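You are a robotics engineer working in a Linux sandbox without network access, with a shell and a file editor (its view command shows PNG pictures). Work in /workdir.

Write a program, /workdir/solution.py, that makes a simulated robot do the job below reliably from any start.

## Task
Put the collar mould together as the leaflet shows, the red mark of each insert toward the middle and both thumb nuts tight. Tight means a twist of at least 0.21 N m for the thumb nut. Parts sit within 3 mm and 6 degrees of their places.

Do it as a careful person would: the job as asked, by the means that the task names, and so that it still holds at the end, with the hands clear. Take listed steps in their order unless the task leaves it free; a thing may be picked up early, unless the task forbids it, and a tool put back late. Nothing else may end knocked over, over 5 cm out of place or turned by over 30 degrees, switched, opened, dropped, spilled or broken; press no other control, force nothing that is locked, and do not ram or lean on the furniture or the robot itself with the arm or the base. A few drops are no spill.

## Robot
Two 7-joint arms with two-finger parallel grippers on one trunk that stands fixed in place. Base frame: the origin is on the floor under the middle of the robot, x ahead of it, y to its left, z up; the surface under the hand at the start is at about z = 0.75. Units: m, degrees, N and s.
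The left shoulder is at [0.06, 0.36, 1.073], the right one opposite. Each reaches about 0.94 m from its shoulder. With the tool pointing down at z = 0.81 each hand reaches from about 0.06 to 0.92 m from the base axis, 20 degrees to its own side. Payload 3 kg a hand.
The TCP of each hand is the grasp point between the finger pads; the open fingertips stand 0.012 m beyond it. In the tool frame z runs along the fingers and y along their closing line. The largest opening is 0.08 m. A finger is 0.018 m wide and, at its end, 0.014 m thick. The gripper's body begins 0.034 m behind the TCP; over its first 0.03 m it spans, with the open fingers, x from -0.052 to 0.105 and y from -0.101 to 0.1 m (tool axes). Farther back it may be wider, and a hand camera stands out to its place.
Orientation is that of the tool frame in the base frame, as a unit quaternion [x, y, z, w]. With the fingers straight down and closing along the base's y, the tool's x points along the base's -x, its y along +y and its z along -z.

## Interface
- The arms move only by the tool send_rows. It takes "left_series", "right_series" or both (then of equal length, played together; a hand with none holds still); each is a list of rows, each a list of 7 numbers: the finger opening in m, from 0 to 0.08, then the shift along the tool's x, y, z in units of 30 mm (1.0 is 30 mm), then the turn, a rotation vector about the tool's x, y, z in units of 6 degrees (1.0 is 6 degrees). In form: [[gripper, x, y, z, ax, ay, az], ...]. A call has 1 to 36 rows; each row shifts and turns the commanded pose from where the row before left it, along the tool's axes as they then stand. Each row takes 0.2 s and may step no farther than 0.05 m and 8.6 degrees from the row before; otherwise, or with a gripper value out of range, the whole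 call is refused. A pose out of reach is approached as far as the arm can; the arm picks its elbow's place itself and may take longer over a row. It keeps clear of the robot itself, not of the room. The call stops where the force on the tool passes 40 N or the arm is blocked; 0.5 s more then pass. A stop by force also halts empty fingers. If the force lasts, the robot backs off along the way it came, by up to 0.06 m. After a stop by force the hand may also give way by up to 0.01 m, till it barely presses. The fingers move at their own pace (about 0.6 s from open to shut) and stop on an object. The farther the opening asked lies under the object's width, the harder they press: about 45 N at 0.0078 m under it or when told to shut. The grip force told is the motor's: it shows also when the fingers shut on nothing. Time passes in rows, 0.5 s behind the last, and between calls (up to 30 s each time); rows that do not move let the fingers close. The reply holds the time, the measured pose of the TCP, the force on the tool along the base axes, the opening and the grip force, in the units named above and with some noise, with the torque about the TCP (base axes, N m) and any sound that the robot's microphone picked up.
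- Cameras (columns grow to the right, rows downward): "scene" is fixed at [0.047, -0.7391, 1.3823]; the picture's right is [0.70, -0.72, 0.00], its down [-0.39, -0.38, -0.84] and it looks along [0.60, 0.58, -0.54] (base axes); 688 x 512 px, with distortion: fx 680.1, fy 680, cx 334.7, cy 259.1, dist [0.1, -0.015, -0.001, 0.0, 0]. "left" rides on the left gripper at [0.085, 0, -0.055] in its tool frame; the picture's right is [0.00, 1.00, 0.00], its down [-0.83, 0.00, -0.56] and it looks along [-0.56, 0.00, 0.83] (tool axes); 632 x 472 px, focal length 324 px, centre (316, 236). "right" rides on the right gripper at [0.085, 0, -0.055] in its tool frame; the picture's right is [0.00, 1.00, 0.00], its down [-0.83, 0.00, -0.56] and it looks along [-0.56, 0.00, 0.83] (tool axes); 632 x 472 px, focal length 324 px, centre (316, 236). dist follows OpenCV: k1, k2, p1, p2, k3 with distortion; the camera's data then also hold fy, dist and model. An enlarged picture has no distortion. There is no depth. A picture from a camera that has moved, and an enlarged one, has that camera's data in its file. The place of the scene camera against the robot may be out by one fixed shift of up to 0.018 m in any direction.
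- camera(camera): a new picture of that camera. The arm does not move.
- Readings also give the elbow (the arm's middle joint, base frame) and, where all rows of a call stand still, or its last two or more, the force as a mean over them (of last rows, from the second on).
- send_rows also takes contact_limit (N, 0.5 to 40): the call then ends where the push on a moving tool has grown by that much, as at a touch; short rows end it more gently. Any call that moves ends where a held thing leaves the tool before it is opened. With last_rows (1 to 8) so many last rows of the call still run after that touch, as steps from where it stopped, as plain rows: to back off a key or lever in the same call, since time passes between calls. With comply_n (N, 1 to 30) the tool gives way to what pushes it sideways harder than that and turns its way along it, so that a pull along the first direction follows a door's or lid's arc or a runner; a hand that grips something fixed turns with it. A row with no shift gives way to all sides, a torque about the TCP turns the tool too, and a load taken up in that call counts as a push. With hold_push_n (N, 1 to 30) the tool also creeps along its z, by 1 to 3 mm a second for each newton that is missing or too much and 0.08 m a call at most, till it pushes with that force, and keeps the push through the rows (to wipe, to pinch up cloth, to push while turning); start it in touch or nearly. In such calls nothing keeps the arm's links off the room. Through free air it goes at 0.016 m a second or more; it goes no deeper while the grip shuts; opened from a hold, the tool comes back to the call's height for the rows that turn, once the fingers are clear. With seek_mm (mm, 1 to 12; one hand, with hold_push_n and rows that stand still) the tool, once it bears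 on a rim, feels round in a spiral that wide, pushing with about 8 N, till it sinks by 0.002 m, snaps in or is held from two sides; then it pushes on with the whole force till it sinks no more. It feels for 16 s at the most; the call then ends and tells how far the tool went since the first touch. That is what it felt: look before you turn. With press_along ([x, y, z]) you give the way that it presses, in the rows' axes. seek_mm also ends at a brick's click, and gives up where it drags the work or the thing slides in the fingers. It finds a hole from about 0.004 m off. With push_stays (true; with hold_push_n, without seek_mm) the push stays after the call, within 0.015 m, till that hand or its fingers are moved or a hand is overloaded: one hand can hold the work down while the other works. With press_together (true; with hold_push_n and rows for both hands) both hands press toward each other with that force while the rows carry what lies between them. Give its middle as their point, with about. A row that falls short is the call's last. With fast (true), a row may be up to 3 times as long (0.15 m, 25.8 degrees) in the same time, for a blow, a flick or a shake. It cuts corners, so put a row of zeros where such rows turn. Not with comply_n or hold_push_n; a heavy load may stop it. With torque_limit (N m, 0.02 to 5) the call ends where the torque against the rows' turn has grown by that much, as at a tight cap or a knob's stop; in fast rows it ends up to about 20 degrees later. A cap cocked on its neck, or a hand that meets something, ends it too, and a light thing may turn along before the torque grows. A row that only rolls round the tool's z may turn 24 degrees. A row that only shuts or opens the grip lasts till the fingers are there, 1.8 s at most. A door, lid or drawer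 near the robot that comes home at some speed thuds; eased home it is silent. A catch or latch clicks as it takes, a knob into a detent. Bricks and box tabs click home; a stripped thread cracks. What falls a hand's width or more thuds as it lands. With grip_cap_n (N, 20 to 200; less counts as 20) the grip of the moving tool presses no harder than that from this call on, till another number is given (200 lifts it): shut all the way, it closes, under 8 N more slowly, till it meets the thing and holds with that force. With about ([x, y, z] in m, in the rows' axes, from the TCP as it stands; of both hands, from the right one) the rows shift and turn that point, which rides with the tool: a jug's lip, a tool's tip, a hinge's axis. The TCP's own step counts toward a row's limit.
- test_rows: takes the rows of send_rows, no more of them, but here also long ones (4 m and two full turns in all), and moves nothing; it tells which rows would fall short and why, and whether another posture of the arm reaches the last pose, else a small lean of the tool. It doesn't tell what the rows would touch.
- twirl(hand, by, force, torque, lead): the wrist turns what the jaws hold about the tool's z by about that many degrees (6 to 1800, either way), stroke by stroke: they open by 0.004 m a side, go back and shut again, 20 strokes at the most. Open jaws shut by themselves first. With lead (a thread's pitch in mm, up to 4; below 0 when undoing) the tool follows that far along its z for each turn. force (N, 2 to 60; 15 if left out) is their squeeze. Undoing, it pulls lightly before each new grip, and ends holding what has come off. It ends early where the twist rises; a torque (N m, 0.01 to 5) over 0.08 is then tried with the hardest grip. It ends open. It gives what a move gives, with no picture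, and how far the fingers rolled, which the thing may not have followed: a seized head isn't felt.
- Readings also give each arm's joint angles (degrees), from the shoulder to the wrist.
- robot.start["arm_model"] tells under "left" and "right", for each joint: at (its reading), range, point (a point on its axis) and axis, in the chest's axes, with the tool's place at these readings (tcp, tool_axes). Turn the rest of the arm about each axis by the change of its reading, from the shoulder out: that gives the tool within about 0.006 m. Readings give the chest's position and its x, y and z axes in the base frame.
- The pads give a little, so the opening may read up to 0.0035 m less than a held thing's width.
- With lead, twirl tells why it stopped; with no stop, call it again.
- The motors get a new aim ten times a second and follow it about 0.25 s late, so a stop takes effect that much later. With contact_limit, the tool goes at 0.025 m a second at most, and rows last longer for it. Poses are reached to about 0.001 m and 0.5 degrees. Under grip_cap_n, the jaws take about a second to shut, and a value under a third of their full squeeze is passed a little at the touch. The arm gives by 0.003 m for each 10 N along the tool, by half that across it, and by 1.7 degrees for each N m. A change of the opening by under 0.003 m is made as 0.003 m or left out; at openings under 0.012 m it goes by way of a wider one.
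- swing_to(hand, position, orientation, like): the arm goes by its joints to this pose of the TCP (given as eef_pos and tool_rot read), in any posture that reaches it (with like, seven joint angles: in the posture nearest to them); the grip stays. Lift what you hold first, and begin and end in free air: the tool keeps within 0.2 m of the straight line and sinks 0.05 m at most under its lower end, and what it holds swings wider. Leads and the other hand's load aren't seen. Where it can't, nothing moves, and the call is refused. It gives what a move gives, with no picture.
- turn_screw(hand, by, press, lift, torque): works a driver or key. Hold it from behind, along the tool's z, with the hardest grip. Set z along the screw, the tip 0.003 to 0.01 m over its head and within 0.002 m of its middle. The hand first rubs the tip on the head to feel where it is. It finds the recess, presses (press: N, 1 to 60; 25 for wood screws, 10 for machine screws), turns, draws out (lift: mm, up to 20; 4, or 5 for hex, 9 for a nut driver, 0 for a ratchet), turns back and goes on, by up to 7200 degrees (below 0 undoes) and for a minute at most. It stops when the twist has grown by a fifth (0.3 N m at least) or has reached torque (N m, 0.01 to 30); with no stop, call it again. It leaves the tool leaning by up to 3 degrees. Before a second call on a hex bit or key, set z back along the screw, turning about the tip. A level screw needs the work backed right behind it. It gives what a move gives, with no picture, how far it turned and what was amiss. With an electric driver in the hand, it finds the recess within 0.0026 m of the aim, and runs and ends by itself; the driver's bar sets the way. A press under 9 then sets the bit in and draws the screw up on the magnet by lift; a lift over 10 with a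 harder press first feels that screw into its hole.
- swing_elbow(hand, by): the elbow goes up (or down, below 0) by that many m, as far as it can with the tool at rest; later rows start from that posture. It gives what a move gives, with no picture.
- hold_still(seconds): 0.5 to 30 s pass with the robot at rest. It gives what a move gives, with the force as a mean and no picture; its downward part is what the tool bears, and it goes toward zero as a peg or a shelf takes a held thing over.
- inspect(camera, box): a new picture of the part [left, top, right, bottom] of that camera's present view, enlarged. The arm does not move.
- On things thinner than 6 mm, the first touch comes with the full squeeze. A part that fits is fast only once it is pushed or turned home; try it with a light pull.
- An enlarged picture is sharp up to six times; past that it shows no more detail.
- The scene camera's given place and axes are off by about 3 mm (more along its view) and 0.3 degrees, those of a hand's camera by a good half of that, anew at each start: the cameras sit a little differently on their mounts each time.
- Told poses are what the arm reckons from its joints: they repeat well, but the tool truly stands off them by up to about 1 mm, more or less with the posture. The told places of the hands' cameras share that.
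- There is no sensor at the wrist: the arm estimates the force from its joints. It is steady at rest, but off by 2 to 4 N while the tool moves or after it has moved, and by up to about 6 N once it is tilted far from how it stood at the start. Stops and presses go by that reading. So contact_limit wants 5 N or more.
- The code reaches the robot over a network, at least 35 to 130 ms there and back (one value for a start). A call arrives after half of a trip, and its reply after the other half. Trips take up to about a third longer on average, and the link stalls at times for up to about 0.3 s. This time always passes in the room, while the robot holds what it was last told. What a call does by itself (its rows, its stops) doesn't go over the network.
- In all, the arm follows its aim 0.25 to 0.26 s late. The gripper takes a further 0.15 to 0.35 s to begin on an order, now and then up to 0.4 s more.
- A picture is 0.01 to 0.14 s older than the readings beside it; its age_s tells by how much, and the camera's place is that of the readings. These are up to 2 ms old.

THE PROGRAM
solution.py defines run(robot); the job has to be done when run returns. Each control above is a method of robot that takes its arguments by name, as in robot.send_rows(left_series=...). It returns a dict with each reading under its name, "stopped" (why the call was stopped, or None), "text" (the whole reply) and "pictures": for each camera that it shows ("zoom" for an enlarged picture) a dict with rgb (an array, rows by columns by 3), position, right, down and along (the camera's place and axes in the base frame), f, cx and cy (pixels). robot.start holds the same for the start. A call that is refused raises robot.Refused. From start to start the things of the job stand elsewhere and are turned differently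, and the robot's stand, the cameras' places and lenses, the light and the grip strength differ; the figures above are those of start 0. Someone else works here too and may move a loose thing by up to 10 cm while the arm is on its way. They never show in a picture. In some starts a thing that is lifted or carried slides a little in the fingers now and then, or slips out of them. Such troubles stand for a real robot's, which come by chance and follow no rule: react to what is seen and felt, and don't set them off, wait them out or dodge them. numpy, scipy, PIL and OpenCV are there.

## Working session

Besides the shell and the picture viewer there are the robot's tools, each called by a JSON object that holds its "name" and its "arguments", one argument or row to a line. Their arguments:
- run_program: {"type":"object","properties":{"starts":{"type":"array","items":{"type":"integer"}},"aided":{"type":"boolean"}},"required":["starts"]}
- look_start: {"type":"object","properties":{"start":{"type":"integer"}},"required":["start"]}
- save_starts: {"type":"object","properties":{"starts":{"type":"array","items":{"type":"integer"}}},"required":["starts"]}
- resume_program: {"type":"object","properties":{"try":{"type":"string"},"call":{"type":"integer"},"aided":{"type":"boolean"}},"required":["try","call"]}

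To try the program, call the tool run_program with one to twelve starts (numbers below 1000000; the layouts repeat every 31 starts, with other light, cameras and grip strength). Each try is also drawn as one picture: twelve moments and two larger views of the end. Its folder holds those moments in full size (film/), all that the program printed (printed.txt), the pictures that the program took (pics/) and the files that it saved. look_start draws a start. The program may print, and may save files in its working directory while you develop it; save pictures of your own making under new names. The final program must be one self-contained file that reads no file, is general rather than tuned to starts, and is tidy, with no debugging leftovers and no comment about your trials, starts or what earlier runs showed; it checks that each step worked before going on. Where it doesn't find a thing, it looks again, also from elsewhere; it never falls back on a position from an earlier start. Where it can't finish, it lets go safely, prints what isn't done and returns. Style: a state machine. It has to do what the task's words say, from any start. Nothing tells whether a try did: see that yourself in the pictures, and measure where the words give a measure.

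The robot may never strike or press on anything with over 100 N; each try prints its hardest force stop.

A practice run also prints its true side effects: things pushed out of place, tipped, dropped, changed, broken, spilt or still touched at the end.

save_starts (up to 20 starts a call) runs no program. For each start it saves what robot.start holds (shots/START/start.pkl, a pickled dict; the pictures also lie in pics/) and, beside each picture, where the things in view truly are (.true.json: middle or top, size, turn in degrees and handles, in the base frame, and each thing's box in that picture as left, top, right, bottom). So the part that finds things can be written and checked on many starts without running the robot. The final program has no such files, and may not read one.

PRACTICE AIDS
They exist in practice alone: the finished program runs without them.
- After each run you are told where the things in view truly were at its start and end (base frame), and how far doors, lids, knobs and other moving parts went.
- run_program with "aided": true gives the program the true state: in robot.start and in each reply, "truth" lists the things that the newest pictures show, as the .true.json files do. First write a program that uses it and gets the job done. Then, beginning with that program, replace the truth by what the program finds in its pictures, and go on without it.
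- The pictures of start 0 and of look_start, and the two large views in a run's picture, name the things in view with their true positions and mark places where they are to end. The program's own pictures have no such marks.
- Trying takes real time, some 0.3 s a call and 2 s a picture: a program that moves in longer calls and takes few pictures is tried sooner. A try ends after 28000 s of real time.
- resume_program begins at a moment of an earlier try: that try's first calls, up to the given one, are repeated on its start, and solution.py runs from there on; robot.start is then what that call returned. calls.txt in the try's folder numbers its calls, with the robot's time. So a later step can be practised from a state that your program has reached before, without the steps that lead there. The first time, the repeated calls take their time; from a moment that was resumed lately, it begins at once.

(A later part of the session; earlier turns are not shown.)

View /workdir/runs/022_start8/film.png

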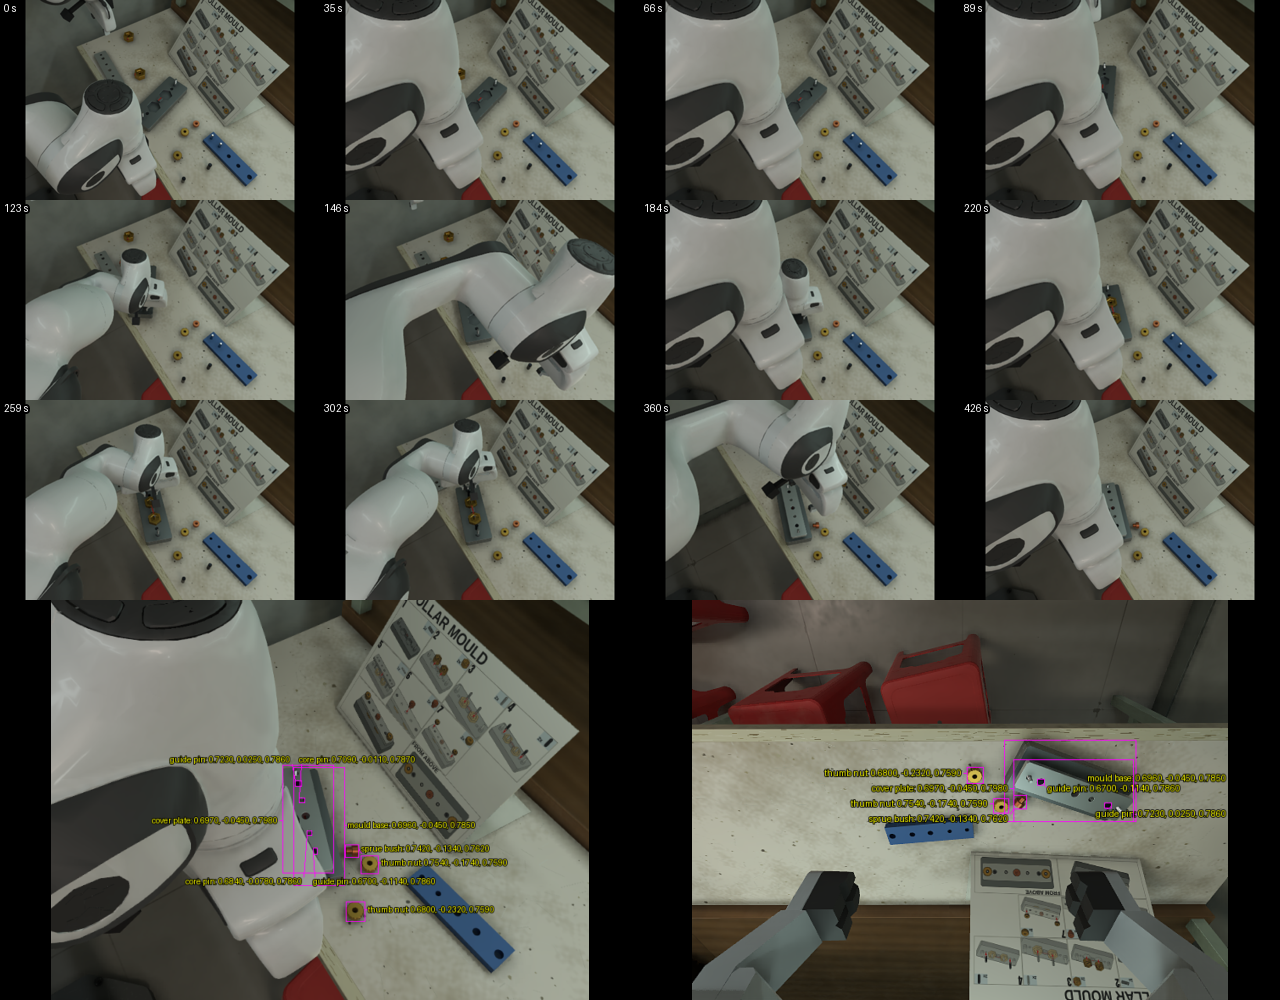

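```bash
cd /workdir && wc -l src/*.py && cat build.sh && cat src/a_head.py src/b_shape.py src/c_models.py
```

```text
   72 src/a_head.py
  112 src/b_shape.py
  152 src/c_models.py
  191 src/d_view.py
  147 src/e_search.py
   81 src/f_room.py
  233 src/g_plan.py
  123 src/h_hand.py
  386 src/j_job.py
 1497 total
#!/bin/bash
cd /workdir; cat src/[a-z]_*.py > solution.py
[ "$1" = final ] || cat dev/z_dev.py >> solution.py
python -m py_compile solution.py && python -m pyflakes solution.py 2>/dev/null | head
"""Puts the collar mould together with two arms, guided by the hand cameras.

Lengths are in millimetres and angles in degrees. The world frame is the robot's base
frame with z = 0 on the table. A pose is a 4 x 4 matrix.
"""
import itertools
from dataclasses import dataclass
from functools import lru_cache

import cv2
import numpy as np
from scipy.spatial import ConvexHull
from scipy.spatial.transform import Rotation

TABLE_ORIGIN = np.array([0.0, 0.0, 750.0])
UP = np.array([0.0, 0.0, 1.0])


# ---------------------------------------------------------------- poses

def turn(vector):
    """Rotation matrix of a rotation vector given in degrees."""
    return Rotation.from_rotvec(np.radians(vector)).as_matrix()


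def turn_vector(matrix):
    return np.degrees(Rotation.from_matrix(matrix).as_rotvec())


def frame(position, rotation=np.eye(3)):
    result = np.eye(4)
    result[:3, :3], result[:3, 3] = rotation, position
    return result


def at(x=0.0, y=0.0, z=0.0, yaw=0.0):
    c, s = np.cos(np.radians(yaw)), np.sin(np.radians(yaw))
    return np.array([[c, -s, 0, x], [s, c, 0, y], [0, 0, 1, z], [0, 0, 0, 1.0]])


def apply(pose, points):
    return np.asarray(points, float) @ pose[:3, :3].T + pose[:3, 3]


def inverse(pose):
    return frame(-pose[:3, :3].T @ pose[:3, 3], pose[:3, :3].T)


def yaw_of(pose):
    return np.degrees(np.arctan2(-pose[0, 1], pose[1, 1]))


def tilt_of(pose):
    return np.degrees(np.arccos(np.clip(pose[2, 2], -1, 1)))


def wrap(angle, period=360.0):
    return (angle + period / 2) % period - period / 2


def heading(angle):
    return np.array([np.cos(np.radians(angle)), np.sin(np.radians(angle)), 0.0])


def span(a, b):
    """Distance along the table between two points."""
    return float(np.hypot(a[0] - b[0], a[1] - b[1]))


def unit(vectors):
    return vectors / (np.linalg.norm(vectors, axis=-1, keepdims=True) + 1e-9)


# ---------------------------------------------------------------- shapes

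def ring(radius, x=0.0, sides=24):
    angles = np.arange(sides) * 2 * np.pi / sides
    return np.stack([x + radius * np.cos(angles), radius * np.sin(angles)], 1)


def hexagon(across_flats, x=0.0):
    return ring(across_flats / np.sqrt(3), x, 6)


def rectangle(length, width, corner=0.0):
    a, b = length / 2, width / 2
    if not corner:
        return np.array([(a, b), (-a, b), (-a, -b), (a, -b)])
    half = np.array([(a, b - corner), (a - corner, b), (corner - a, b), (-a, b - corner)])
    return np.vstack([half, -half])


def lifted(outline, z):
    return np.column_stack([outline, np.full(len(outline), float(z))])


class Shape:
    """What a camera sees of a thing: its edges, its round stems and the solids that hide edges."""

    def __init__(self):
        self.points = np.zeros((0, 3))
        self.tangents = np.zeros((0, 3))
        self.sunken = np.zeros(0, bool)
        self.stems = []
        self.solids = []

    def _edges(self, points, tangents, sunken=False):
        self.points = np.vstack([self.points, points])
        self.tangents = np.vstack([self.tangents, np.broadcast_to(tangents, points.shape)])
        self.sunken = np.append(self.sunken, np.full(len(points), sunken))
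        return self

    def line(self, a, b, step=2.0, sunken=False):
        a, b = np.array(a, float), np.array(b, float)
        count = max(1, int(round(np.linalg.norm(b - a) / step)))
        share = (np.arange(count)[:, None] + 0.5) / count
        return self._edges(a + share * (b - a), unit(b - a), sunken)

    def loop(self, outline, z, step=2.0, sunken=False):
        corners = lifted(outline, z)
        for a, b in zip(corners, np.roll(corners, -1, 0)):
            self.line(a, b, step, sunken)
        return self

    def circle(self, diameter, z, x=0.0, count=24, sunken=False):
        rim = ring(1.0, 0.0, count)
        points = lifted(rim * diameter / 2 + [x, 0], z)
        return self._edges(points, lifted(rim[:, ::-1] * [-1, 1], 0), sunken)

    def solid(self, corners):
        corners = np.array(corners, float)
        planes = np.unique(np.round(ConvexHull(corners).equations, 6), axis=0)
        self.solids.append((corners, planes))
        return self

    def prism(self, outline, bottom, top):
        return self.solid(np.vstack([lifted(outline, bottom), lifted(outline, top)]))

    def stem(self, diameter, bottom, top, x=0.0):
        self.stems.append((np.array([x, 0, bottom], float), np.array([x, 0, top], float), diameter / 2))
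        return self.prism(ring(diameter / 2, x, 16), bottom, top)

    def add(self, other, pose, edges=True):
        if edges:
            self.points = np.vstack([self.points, apply(pose, other.points)])
            self.tangents = np.vstack([self.tangents, other.tangents @ pose[:3, :3].T])
            self.sunken = np.append(self.sunken, other.sunken)
            self.stems += [(apply(pose, a), apply(pose, b), r) for a, b, r in other.stems]
        self.solids += [(apply(pose, corners), planes @ inverse(pose)) for corners, planes in other.solids]
        return self

    def hides(self, points, eye, grown):
        """Which points lie behind or within the solids, seen from the eye."""
        hidden = np.zeros(len(points), bool)
        for _, planes in self.solids:
            start = points @ planes[:, :3].T + planes[:, 3] - grown
            end = planes[:, :3] @ eye + planes[:, 3] - grown
            crossing = start / np.where(np.abs(start - end) < 1e-9, 1e-9, start - end)
            enters = np.where(start > 0, np.where(end > 0, 2.0, crossing), 0.0).max(1)
            leaves = np.where((start <= 0) & (end > 0), crossing, 1.0).min(1)
            hidden |= enters < leaves
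        return hidden

    def seen_from(self, eye):
        """Edge points and tangents that the eye, given in the shape's frame, can see."""
        points, tangents, sunken = [self.points], [self.tangents], [self.sunken]
        for a, b, radius in self.stems:
            axis = unit(b - a)
            toward = (eye - a) - axis * ((eye - a) @ axis)
            near = min(1.0, radius / (np.linalg.norm(toward) + 1e-9))
            count = max(3, int(np.linalg.norm(b - a) / 1.5))
            share = (np.arange(count)[:, None] + 0.5) / count
            for side in (-1, 1) if near < 1 else ():
                out = near * unit(toward) + side * np.sqrt(1 - near ** 2) * np.cross(axis, unit(toward))
                points.append(a + share * (b - a) + radius * out)
                tangents.append(np.tile(axis, (count, 1)))
                sunken.append(np.zeros(count, bool))
        points, tangents, sunken = np.vstack(points), np.vstack(tangents), np.concatenate(sunken)
        visible = sunken | ~self.hides(points, eye, -0.4)
        return points[visible], tangents[visible]

    def corners(self):
        return np.vstack([corners for corners, _ in self.solids])



# ---------------------------------------------------------------- the parts

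def fingers(opening):
    """Both fingers in the tool's frame, with the edges of their pads."""
    shape = Shape()
    for side in (-1, 1):
        def point(x, y, z):
            return x, side * (opening / 2 + y), z
        shape.line(point(9, 1, 9.5), point(9, 13, 9.5), 0.7)
        shape.line(point(9, 9.25, 8.5), point(9, 9.25, -4.5), 1).line(point(9, 14.1, 8.5), point(9, 14.1, -4.5), 1)
        shape.line(point(9, 1, -5.3), point(9, 8, -5.3), 1).line(point(-9, 1, -5.3), point(-9, 5, -5.3), 1)
        shape.line(point(-9, 0, 0), point(-9, 0, -5), 1)
        shape.solid([point(x, y, z) for x in (-9, 9) for y in (0, 14.1) for z in (-5.3, 9.5)])
        shape.solid([point(x, y, -5.3) for x in (-9, 9) for y in (7, 16)]
                    + [point(x, y, -40) for x in (-13, 13) for y in (18, 36)])
    return shape


POCKET, GUIDE_HOLE, STUD = 36.3, 74.2, 98.3
CORE_HOLES = (-84.5, -45.0)
LEAFLET_SLOPE = 55.5
PRINTED_BUSH = (102.0, 26.6)


def base_shape():
    outline = rectangle(240, 96, 5)
    shape = Shape().loop(outline, 30, 3).prism(outline, 0, 30)
    for side in (-1, 1):
        shape.loop(hexagon(45.6, side * POCKET), 30).circle(13, 30, side * GUIDE_HOLE)
        shape.stem(18, 30, 42, side * STUD).stem(7.9, 42, 69, side * STUD).circle(18, 42, side * STUD, 16)
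        shape.line((-9, side * 2.4, 42), (9, side * 2.4, 42), 1.2)
    return shape.loop(rectangle(19, 16), 42).prism(rectangle(19, 16), 30, 42)


def insert_shape():
    shape = Shape().loop(hexagon(43.4), 25.5, 1.5).loop(hexagon(43.8), 0.3, 1.5).loop(hexagon(30.6), 25.5, 1.5)
    for corner in hexagon(43.9):
        shape.line((*corner, 2), (*corner, 24))
    return shape.circle(9.5, 18.4, sunken=True).prism(hexagon(43.6), 0.2, 25.4)


def pin_shape(diameter, tip, bottom=0.0):
    """A pin with tapered ends; below the height bottom it is sunk in a hole."""
    shape = Shape().circle(tip, 41).circle(diameter, 38).circle(diameter, max(bottom, 3))
    if not bottom:
        shape.circle(tip, 0.3)
    return shape.stem(diameter, max(bottom, 3), 38)


def plate_shape():
    outline = rectangle(230, 55.6, 4)
    shape = Shape().loop(outline, 11.8, 3).circle(15.1, 11.8).prism(outline, 0, 11.6)
    for side in (-1, 1):
        shape.circle(10.9, 11.8, side * POCKET).circle(13.6, 11.8, side * GUIDE_HOLE).circle(10, 11.8, side * STUD)
    return shape


def bush_shape():
    shape = Shape().circle(23, 22.8, count=48).circle(24, 12, count=48).circle(10.9, 22.8).circle(13.8, 1.2)
    return shape.stem(24, 12, 22.4).stem(13.8, 1, 12)


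def nut_shape():
    shape = Shape().circle(30, 17.7, count=48).circle(30.4, 8.2, count=48).circle(8.4, 17.9, count=32, sunken=True)
    return shape.stem(30.5, 8.4, 17.3).prism(ring(8.5, sides=12), 0, 8.4)


def block_shape():
    shape = Shape().loop(rectangle(196, 52), 17, 3).prism(rectangle(196, 52), 0, 17)
    return shape.circle(13, 17)


def leaflet_shape():
    """The sloping sheet with its boldest print. Its foot runs along x, and it leans toward y."""
    sheet = Shape()
    sheet.add(Shape().loop(rectangle(172, 67, 3), 0, 5).loop(rectangle(164, 38), 0, 5), at(102, 47))
    sheet.add(Shape().circle(20, 0, -70.5, 12).circle(17, 0, 0, 12).circle(20, 0, 70.5, 12), at(102, 47))
    for a, b in (((-175, 52), (-175, 38)), ((-175, 38), (-48, 14)), ((-48, 14), (-31, 42))):
        sheet.line((*a, 0), (*b, 0), 4)
    shape = Shape().add(sheet, frame([0, 0, 0], turn([LEAFLET_SLOPE, 0, 0])))
    return shape.solid([(x, y, z) for x in (-213, 213) for y, z in ((0, 0), (195, 0), (195, 267), (183, 267))])


@dataclass(frozen=True, eq=False)
class Kind:
    name: str
    shape: Shape
    count: int
    tint: str
    period: float           # turn after which its outline repeats; 0 for a round thing
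    top: float              # height of the face by which it is recognised
    face: np.ndarray        # outline of that face
    doubt: float            # share of its edges that has to be found
    width: float = 0.0      # between the fingers
    hold: float = 0.0       # height of the grasp point above its foot


BASE = Kind("mould base", base_shape(), 1, "steel", 180, 30, rectangle(240, 96, 5), 0.35, 18, 44)
BLOCK = Kind("pin block", block_shape(), 1, "blue", 180, 17, rectangle(196, 52), 0.45)
LEAFLET = Kind("leaflet", leaflet_shape(), 1, "copper", 360, 38.7, ring(6), 0.42)
PLATE = Kind("cover plate", plate_shape(), 1, "steel", 180, 11.8, rectangle(230, 56), 0.5, 56, 15)
INSERT = Kind("cavity insert", insert_shape(), 2, "brass", 60, 25.5, hexagon(43), 0.35, 44, 28)
NUT = Kind("thumb nut", nut_shape(), 2, "brass", 0, 17.8, ring(14), 0.3, 30.5, 19)
BUSH = Kind("sprue bush", bush_shape(), 1, "copper", 0, 22.8, ring(11), 0.3, 24, 26)
GUIDE_PIN = Kind("guide pin", pin_shape(11.95, 8.6), 2, "black", 0, 38, ring(4), 0.2, 12, 37)
CORE_PIN = Kind("core pin", pin_shape(9.05, 5.7), 2, "steel", 0, 38, ring(4), 0.16, 9, 40)
KINDS = (BASE, BLOCK, LEAFLET, PLATE, INSERT, NUT, BUSH, GUIDE_PIN, CORE_PIN)


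@dataclass(eq=False)
class Thing:
    kind: Kind
    pose: np.ndarray
    shape: Shape

    @property
    def place(self):
        return self.pose[:3, 3]


@dataclass(eq=False)
class Seat:
    """A part's place in the mould."""
    kind: Kind
    offset: np.ndarray      # in the base's frame
    entry: float            # height of the part's foot at which it meets the mould
    host: object = None     # the seat of the part that has the hole for it
    filled: bool = False


def leaflet_steps():
    inserts = [Seat(INSERT, at(side * POCKET, 0, 16, 90 + side * 90), 30) for side in (-1, 1)]
    plate = Seat(PLATE, at(0, 0, 42), 70)
    return (inserts + [Seat(CORE_PIN, insert.offset, 35, insert) for insert in inserts]
            + [Seat(GUIDE_PIN, at(side * GUIDE_HOLE, 0, 16), 30) for side in (-1, 1)]
            + [plate, Seat(BUSH, at(0, 0, 42), 54, plate)]
            + [Seat(NUT, at(side * STUD, 0, 63), 70) for side in (-1, 1)])


def of_kind(things, kind):
    return [thing for thing in things if thing.kind is kind]


def among(shape, pose, others):
    """A shape at this pose, with the things around it that may hide its edges."""
    result = Shape().add(shape, np.eye(4))
    for other in others:
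        if span(other.place, pose[:3, 3]) < 260:
            result.add(other.shape, inverse(pose) @ other.pose, edges=False)
    return result
```

```bash
cd /workdir && cat src/d_view.py src/e_search.py
```

```text
# ---------------------------------------------------------------- pictures

def sample(image, pixels):
    """Reads an image between its pixels; zero beyond its border."""
    flat = np.clip(np.nan_to_num(pixels, nan=-9), -9, 9999).astype(np.float32).reshape(-1, 2)
    count = len(flat)
    flat = np.vstack([flat, np.zeros((1000 - count % 1000, 2), np.float32)]).reshape(-1, 1000, 2)
    values = cv2.remap(image, flat, None, cv2.INTER_LINEAR).reshape(-1, *image.shape[2:])
    return values[:count].reshape(*pixels.shape[:-1], *image.shape[2:])


class View:
    """A picture from a hand camera, with what the hand hides of it."""

    def __init__(self, picture, tool, opening, mount=None):
        self.rgb = np.asarray(picture["rgb"])[..., :3].astype(np.float32)
        self.size = np.array(self.rgb.shape[1::-1])
        self.focal = picture["f"]
        self.middle = np.array([picture["cx"], picture["cy"]]) - 0.5
        self.tool, self.opening = tool, opening
        self.cover = Shape().add(fingers(opening), tool, edges=False)
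        axes = Rotation.from_matrix(np.column_stack([picture["right"], picture["down"], picture["along"]]))
        told = frame(np.array(picture["position"]) * 1000 - TABLE_ORIGIN, axes.as_matrix())
        self.remount(inverse(tool) @ told if mount is None else mount)
        tone = cv2.GaussianBlur(np.log(self.rgb + 20), (0, 0), 0.9)
        self.slope_u = cv2.Sobel(tone, -1, 1, 0, scale=1 / 8)
        self.slope_v = cv2.Sobel(tone, -1, 0, 1, scale=1 / 8)
        self.grain = max(0.002, float(np.median(np.linalg.norm(self.slope_u[::4, ::4], axis=2))))

    def remount(self, mount):
        self.mount = mount
        self.camera = self.tool @ mount
        self.eye = self.camera[:3, 3]

    def tints(self):
        """For each tint, the pixels that have it, judged against the colour of the table."""
        tone = np.log(cv2.GaussianBlur(self.rgb, (0, 0), 0.8) + 6)
        low, high = np.percentile(tone[..., 1], (55, 90))
        tone -= np.median(tone[(tone[..., 1] >= low) & (tone[..., 1] <= high)], 0)
        light, red, blue = tone[..., 1], tone[..., 0] - tone[..., 1], tone[..., 2] - tone[..., 1]
        grey = (np.abs(red) < 0.3) & (np.abs(blue) < 0.3)
        return {"brass": (blue < -0.38) & (red < -0.65 * blue), "blue": blue - red > 0.45, "steel": grey,
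                "copper": (red > 0.22) & (red > -0.65 * blue) & (blue < -0.08), "black": grey & (light < -0.75)}

    def project(self, points):
        local = (points - self.eye) @ self.camera[:3, :3]
        depth = np.where(local[..., 2:] > 5, local[..., 2:], np.nan)
        return np.nan_to_num(self.middle + self.focal * local[..., :2] / depth, nan=-1e4)

    def on_level(self, pixels, z):
        """Where the rays through these pixels meet the level z."""
        flat = (np.asarray(pixels, float) - self.middle) / self.focal
        rays = np.concatenate([flat, np.ones_like(flat[..., :1])], -1) @ self.camera[:3, :3].T
        return self.eye + rays * (z - self.eye[2]) / np.minimum(rays[..., 2:], -1e-3)

    def inside(self, pixels, margin=3):
        return np.all((pixels > margin) & (pixels < self.size - 1 - margin), -1)

    def pixel_size(self, point):
        return np.linalg.norm(point - self.eye) / self.focal

    def mask(self, shape, pose=np.eye(4), grown=0):
        """The pixels that a shape covers."""
        image = np.zeros(self.rgb.shape[:2], np.uint8)
        for corners, _ in shape.solids:
            pixels = self.project(apply(pose, corners))
            pixels = pixels[pixels[:, 0] > -1e4]
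            if len(pixels) > 2:
                cv2.fillConvexPoly(image, cv2.convexHull(np.clip(pixels, -9e3, 9e3).astype(np.int32)), 1)
        return cv2.dilate(image, np.ones((2 * grown + 1, 2 * grown + 1), np.uint8)) > 0

    def edges(self, shape, pose, covered=True):
        """The shape's visible edge points in the world, with their pixels and picture normals."""
        points, tangents = shape.seen_from(apply(inverse(pose), self.eye))
        points, tangents = apply(pose, points), tangents @ pose[:3, :3].T
        pixels = self.project(points)
        keep = self.inside(pixels)
        if covered:
            keep[keep] = ~self.cover.hides(points[keep], self.eye, 1.0)
        points, pixels = points[keep], pixels[keep]
        along = unit(self.project(points + 0.2 * tangents[keep]) - pixels)
        return points, pixels, along[:, ::-1] * [-1, 1]

    def edginess(self, pixels, normals):
        """How clearly an edge with that normal passes through each pixel (0 to 1), and its strength."""
        du, dv = sample(self.slope_u, pixels), sample(self.slope_v, pixels)
        nu, nv = normals[..., :1], normals[..., 1:]
        across = ((du * nu + dv * nv) ** 2).sum(-1)
        along = ((du * nv - dv * nu) ** 2).sum(-1)
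        clear = np.maximum(across - 3 * along, 0) / (across + along + (3.5 * self.grain) ** 2)
        return clear, np.sqrt(across)

    def nearest_edges(self, pixels, normals, reach):
        """For each pixel, the offset along its normal to the likeliest edge, and how clear that is."""
        steps = np.arange(-np.ceil(reach) - 1, np.ceil(reach) + 1.1, 0.5)
        clear, strength = self.edginess(pixels[:, None] + steps[:, None] * normals[:, None], normals[:, None])
        before, here, after = strength[:, :-2], strength[:, 1:-1], strength[:, 2:]
        merit = clear[:, 1:-1] * here ** 0.3 * ((here >= before) & (here > after))
        best = np.argmax(merit * np.exp(-(steps[1:-1] / reach) ** 2), 1)
        rows = np.arange(len(pixels))
        before, here, after = before[rows, best], here[rows, best], after[rows, best]
        fine = 0.25 * (before - after) / np.minimum(before - 2 * here + after, -1e-9)
        return steps[best + 1] + np.clip(fine, -0.25, 0.25), clear[rows, best + 1] * (merit[rows, best] > 0)


def fit(views, shape, pose, leeway, reach=2.0, axes=np.eye(3), covered=True):
    """Lays a shape's edges on those of the pictures.

    leeway tells how far the pose may shift along and turn about the axes. Returns the pose and
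    the share of the visible edges that were found.
    """
    leeway = np.array(leeway, float) + 1e-6
    change, start, found = np.zeros(6), pose, []
    for share in (1.0, 1.0, 0.7, 0.5, 0.35, 0.25, 0.2, 0.2):
        system, side, found = np.diag(1 / leeway ** 2), -change / leeway ** 2, []
        for view in views:
            points, pixels, normals = view.edges(shape, pose, covered)
            if len(points) < 6:
                continue
            size = view.pixel_size(points.mean(0))
            window = max(1.5, share * reach / size, 0.6 / size)
            offsets, clear = view.nearest_edges(pixels, normals, window)
            slope = np.stack([((view.project(points + 0.1 * axis) - pixels) * normals).sum(1) * 10
                              for axis in np.eye(3)], 1)
            jacobian = np.hstack([slope @ axes, np.radians(np.cross(points - pose[:3, 3], slope)) @ axes])
            weight = clear / (1 + (offsets / (0.5 * window)) ** 2) ** 2 / (4 * max(1.0, 0.4 / size) ** 2)
            system += jacobian.T @ (jacobian * weight[:, None])
            side += jacobian.T @ (weight * offsets)
            found.append((clear > 0.3) & (np.abs(offsets) < max(1.0, 0.7 / size)))
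        change += np.linalg.solve(system, side)
        pose = frame(start[:3, 3] + axes @ change[:3], turn(axes @ change[3:]) @ start[:3, :3])
    found = np.concatenate(found) if found else np.zeros(0)
    return pose, float(found.sum() / max(len(found), 30))


def shifted_best(view, shape, pose, shifts, turns=(UP * 0,), covered=True):
    """The best of many shifts and turns of a pose, by the edges that each one meets."""
    best, best_merit = pose, -1.0
    for vector in turns:
        trial = frame(pose[:3, 3], turn(vector) @ pose[:3, :3])
        points, _, normals = view.edges(shape, trial, covered)
        if len(points) < 6:
            continue
        every = max(1, len(points) // 150)
        pixels = view.project(points[::every] + shifts[:, None])
        merit = view.edginess(pixels, normals[::every])[0].mean(1)
        if merit.max() > best_merit:
            best, best_merit = at(*shifts[merit.argmax()]) @ trial, merit.max()
    return best


def grid(extent, step):
    line = np.arange(-int(extent / step), int(extent / step) + 1) * step
    return np.array([(x, y, 0.0) for x in line for y in line])


def find_mount(views):
    """The camera's true pose in the tool's frame, from where the open fingers show in its pictures."""
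    mounts = []
    for view in views:
        shape = Shape().add(fingers(view.opening), at(*-view.mount[:3, 3]))
        shape.solids = []
        told = view.tool @ at(*view.mount[:3, 3])
        sight = unit(view.tool[:3, 3] - view.eye)
        shifts = np.vstack([grid(7, 0.6) @ view.camera[:3, :3].T + depth * sight for depth in range(-10, 11)])
        pose = shifted_best(view, shape, told, shifts, covered=False)
        pose, found = fit([view], shape, pose, (3, 3, 3, 0.15, 0.15, 0.15), 1.5, view.tool[:3, :3], covered=False)
        if found > 0.55:
            mounts.append(at(*view.mount[:3, 3]) @ inverse(pose) @ view.camera)
    if not mounts:
        return None
    rotation = Rotation.from_matrix([mount[:3, :3] for mount in mounts]).mean().as_matrix()
    return frame(np.median([mount[:3, 3] for mount in mounts], 0), rotation)



def toward_mark(views, pose):
    """An insert's pose, turned so that its x points to the red mark, and how plain that mark is."""
    patch = np.array([(radius, y, 25.7) for radius in (19.5, 21, 22.5) for y in (-1, 0, 1)])
    redness = np.zeros(6)
    for corner in range(6):
        points, tones = apply(pose @ at(yaw=60 * corner), patch), []
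        for view in views:
            pixels = view.project(points)
            seen = view.inside(pixels) & ~view.cover.hides(points, view.eye, 1.0)
            tones += list(np.log(sample(view.rgb, pixels[seen]) + 6) @ [1, -1, 0])
        redness[corner] = np.percentile(tones, 70) if tones else np.nan
    redness = np.nan_to_num(redness, nan=np.nanmin(np.append(redness, 1)))
    second, first = np.argsort(redness)[-2:]
    return pose @ at(yaw=60 * first), redness[first] - redness[second]


# ---------------------------------------------------------------- finding things

CELL = 2.5
CORNER = np.array([150.0, -700.0])
CELLS = np.stack(np.meshgrid(np.arange(380), np.arange(560), [0], indexing="ij"), -1)[:, :, 0] * CELL + [*CORNER, 0]


class Search:
    """Looks for things in pictures taken from high above the table."""

    def __init__(self, views):
        self.views = views
        self.tints = [view.tints() for view in views]
        self.free = [~view.mask(view.cover, grown=5) for view in views]
        self.things = []

    def note(self, thing):
        self.things.append(thing)
        for view, free, tints in zip(self.views, self.free, self.tints):
            covered = view.mask(thing.shape, thing.pose, grown=2)
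            free &= ~(covered & ~tints["black"] if thing.kind is BLOCK else covered)

    def chart(self, kind, levels):
        """These levels from above: the direction of their edges in two layers, and the kind's tint in a third."""
        total, seen = 0.0, 0.0
        for (view, tints, free), z in itertools.product(zip(self.views, self.tints, self.free), levels):
            layers = sample(np.dstack([view.rgb, tints[kind.tint]]).astype(np.float32), view.project(CELLS + UP * z))
            valid = sample(free.astype(np.float32), view.project(CELLS + UP * z)) > 0.9
            tone = np.log(layers[..., :3] + 20)
            dx, dy = cv2.Sobel(tone, -1, 0, 1, scale=1 / 8), cv2.Sobel(tone, -1, 1, 0, scale=1 / 8)
            energy = (dx * dx + dy * dy).sum(2) + 0.04 ** 2
            edges = np.dstack([(dx * dx - dy * dy).sum(2), (2 * dx * dy).sum(2)]) / energy[..., None]
            edges *= cv2.erode(valid.astype(np.float32), np.ones((3, 3)))[..., None]
            total, seen = total + np.dstack([edges, (layers[..., 3] - 0.5) * valid]), seen + valid
        return (total / np.maximum(seen, len(levels))[..., None]).astype(np.float32)

    def likeness(self, kind):
        """For each cell, how well the kind's top face matches there, and at which yaw."""
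        radius = np.linalg.norm(kind.face, axis=1).max()
        small = radius < 10
        half = int(radius / CELL) + (6 if small else 2)
        levels = (5, 20, 36) if kind is GUIDE_PIN else (kind.top,)
        chart = np.pad(self.chart(kind, levels), ((half, half), (half, half), (0, 0)))
        on_top = np.abs(kind.shape.points[:, 2] - kind.top) < 0.5
        yaws = [0] if small or not kind.period else np.arange(0, kind.period, 200 / half)
        maps = []
        for yaw in yaws:
            pattern = np.zeros((2 * half + 1, 2 * half + 1, 3), np.float32)
            face = np.zeros(pattern.shape[:2], np.uint8)
            outline = apply(at(yaw=yaw), lifted(kind.face, 0))[:, 1::-1] / CELL + half
            cv2.fillConvexPoly(face, np.round(outline).astype(np.int32), 1)
            if small:
                around = 1 - cv2.dilate(face, np.ones((7, 7), np.uint8))
                pattern[..., 2] = face / face.sum() - around / around.sum()
            else:
                pattern[..., 2] = face / face.sum() * (0.1 if kind.tint == "steel" else 0.6)
                cells = np.round(apply(at(yaw=yaw), kind.shape.points[on_top]) / CELL).astype(int) + half
                x, y, _ = apply(at(yaw=yaw), kind.shape.tangents[on_top]).T
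                normals = np.column_stack([y * y - x * x, -2 * x * y, 0 * x])
                np.add.at(pattern, (cells[:, 0], cells[:, 1]), normals / len(x))
            maps.append(cv2.matchTemplate(chart, pattern, cv2.TM_CCORR))
        return np.max(maps, 0), np.array(yaws)[np.argmax(maps, 0)]

    def tinted(self, kind, pose):
        """The share of the top face that has the kind's tint."""
        points = apply(pose, lifted(np.vstack([kind.face * share for share in (0.6, 0.75, 0.9)]), kind.top))
        hits = [sample(np.dstack([tints[kind.tint] & free, free]).astype(np.float32), view.project(points))
                for view, tints, free in zip(self.views, self.tints, self.free)]
        tinted, seen = np.vstack(hits).sum(0)
        return tinted / max(seen, len(points) / 2)

    def settle(self, kind, shape, guess):
        """Fits a shape near a guess. Returns the pose and the share of its edges found."""
        shape = among(shape, guess, self.things)
        view = max(self.views, key=lambda v: len(v.edges(shape, guess)[0]) / v.pixel_size(guess[:3, 3]))
        if kind is LEAFLET:
            guesses = [guess @ at(*PRINTED_BUSH, 0, yaw) @ at(*np.negative(PRINTED_BUSH)) for yaw in range(-24, 25, 3)]
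            guess = max(guesses, key=lambda pose: view.edginess(*view.edges(shape, pose)[1:])[0].sum())
        pose = shifted_best(view, shape, guess, grid(2 if kind is CORE_PIN else 5, 1), small_turns(kind, 1))
        pose, share = fit(self.views, shape, pose, resting(kind), 3)
        pose = at(*pose[:2, 3], guess[2, 3], yaw_of(pose))
        return toward_mark(self.views, pose)[0] if kind is INSERT else pose, share

    def guesses(self, kind, count):
        if kind is CORE_PIN:
            for block, side, x in itertools.product(of_kind(self.things, BLOCK), (-1, 1), CORE_HOLES):
                yield block.pose @ at(side * x, 0, 4), 0.5
            return
        likeness, yaws = self.likeness(kind)
        offset = at(yaw=-90) @ at(*np.negative(PRINTED_BUSH)) if kind is LEAFLET else np.eye(4)
        for _ in range(count + (6 if kind is LEAFLET else 3)):
            cell = np.unravel_index(likeness.argmax(), likeness.shape)
            if likeness[cell] > 0.3:
                yield at(*CELLS[cell], yaws[cell]) @ offset, likeness[cell]
            likeness[np.linalg.norm(CELLS - CELLS[cell], axis=2) < max(20, np.ptp(kind.face[:, 1]))] = 0

    def find(self, kind, count, shape, earlier=()):
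        """Finds up to that many things of a kind, trying their earlier poses too."""
        found = []
        for guess, likeness in [*self.guesses(kind, count), *((pose, 0.5) for pose in earlier)] if count else ():
            if kind is BASE and earlier and guess[:3, 0] @ earlier[0][:3, 0] < 0:
                guess = guess @ at(yaw=180)
            pose, share = self.settle(kind, shape, guess)
            if share > kind.doubt and (kind in (LEAFLET, CORE_PIN) or self.tinted(kind, pose) > 0.6):
                found.append((share + likeness, Thing(kind, pose, shape)))
        for _, thing in sorted(found, key=lambda entry: -entry[0]):
            same = of_kind(self.things, kind)
            if len(same) < count and all(span(thing.place, other.place) > kind.width for other in same):
                self.note(thing)


def resting(kind):
    """How far a fit may shift and turn a thing that stands on the table."""
    return 2, 2, 0.6, 0.1, 0.1, 3 if kind.period else 0


def small_turns(kind, count):
    """Turns about the vertical that move a thing's rim by a few millimetres each."""
    step = 150 / np.linalg.norm(kind.face, axis=1).max()
    return [UP * step * k for k in range(-count, count + 1)] if kind.period and kind is not LEAFLET else [UP * 0]


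def locate(views, thing, others):
    """The pose of a thing in pictures from near by, or None if it is not about where it was."""
    shape = among(thing.shape, thing.pose, others)
    pose = shifted_best(views[0], shape, thing.pose, grid(7, 0.7), small_turns(thing.kind, 2))
    pose, share = fit(views, shape, pose, resting(thing.kind), 2)
    return pose if share > thing.kind.doubt + 0.1 else None


def locate_held(views, kind, hold):
    """The pose, in the tool's frame, of a thing between the fingers, or None if it cannot be made out."""
    tool = views[0].tool
    axes, leeway = tool[:3, :3], np.array([2, 0.4, 1, 0.7, 3, 1.0 if kind.period else 0])
    best, best_share = fit(views, kind.shape, tool @ hold, leeway, 3, axes)
    if best_share < 0.7:
        shifts = grid(16, 1)[:, [0, 2, 1]] @ axes.T
        turns = [axes[:, 1] * angle for angle in range(-30, 31, 2 if kind is PLATE else 5)]
        turns += small_turns(kind, 4) if kind is INSERT else []
        pose = shifted_best(views[-1], kind.shape, tool @ hold, shifts, turns)
        for _ in range(3):
            pose, share = fit(views, kind.shape, pose, leeway * (3, 1, 6, 1, 2, 3), 2, axes)
        if share > best_share + 0.06:
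            best, best_share = pose, share
    return inverse(tool) @ best if best_share > 0.7 * kind.doubt + 0.05 else None
```

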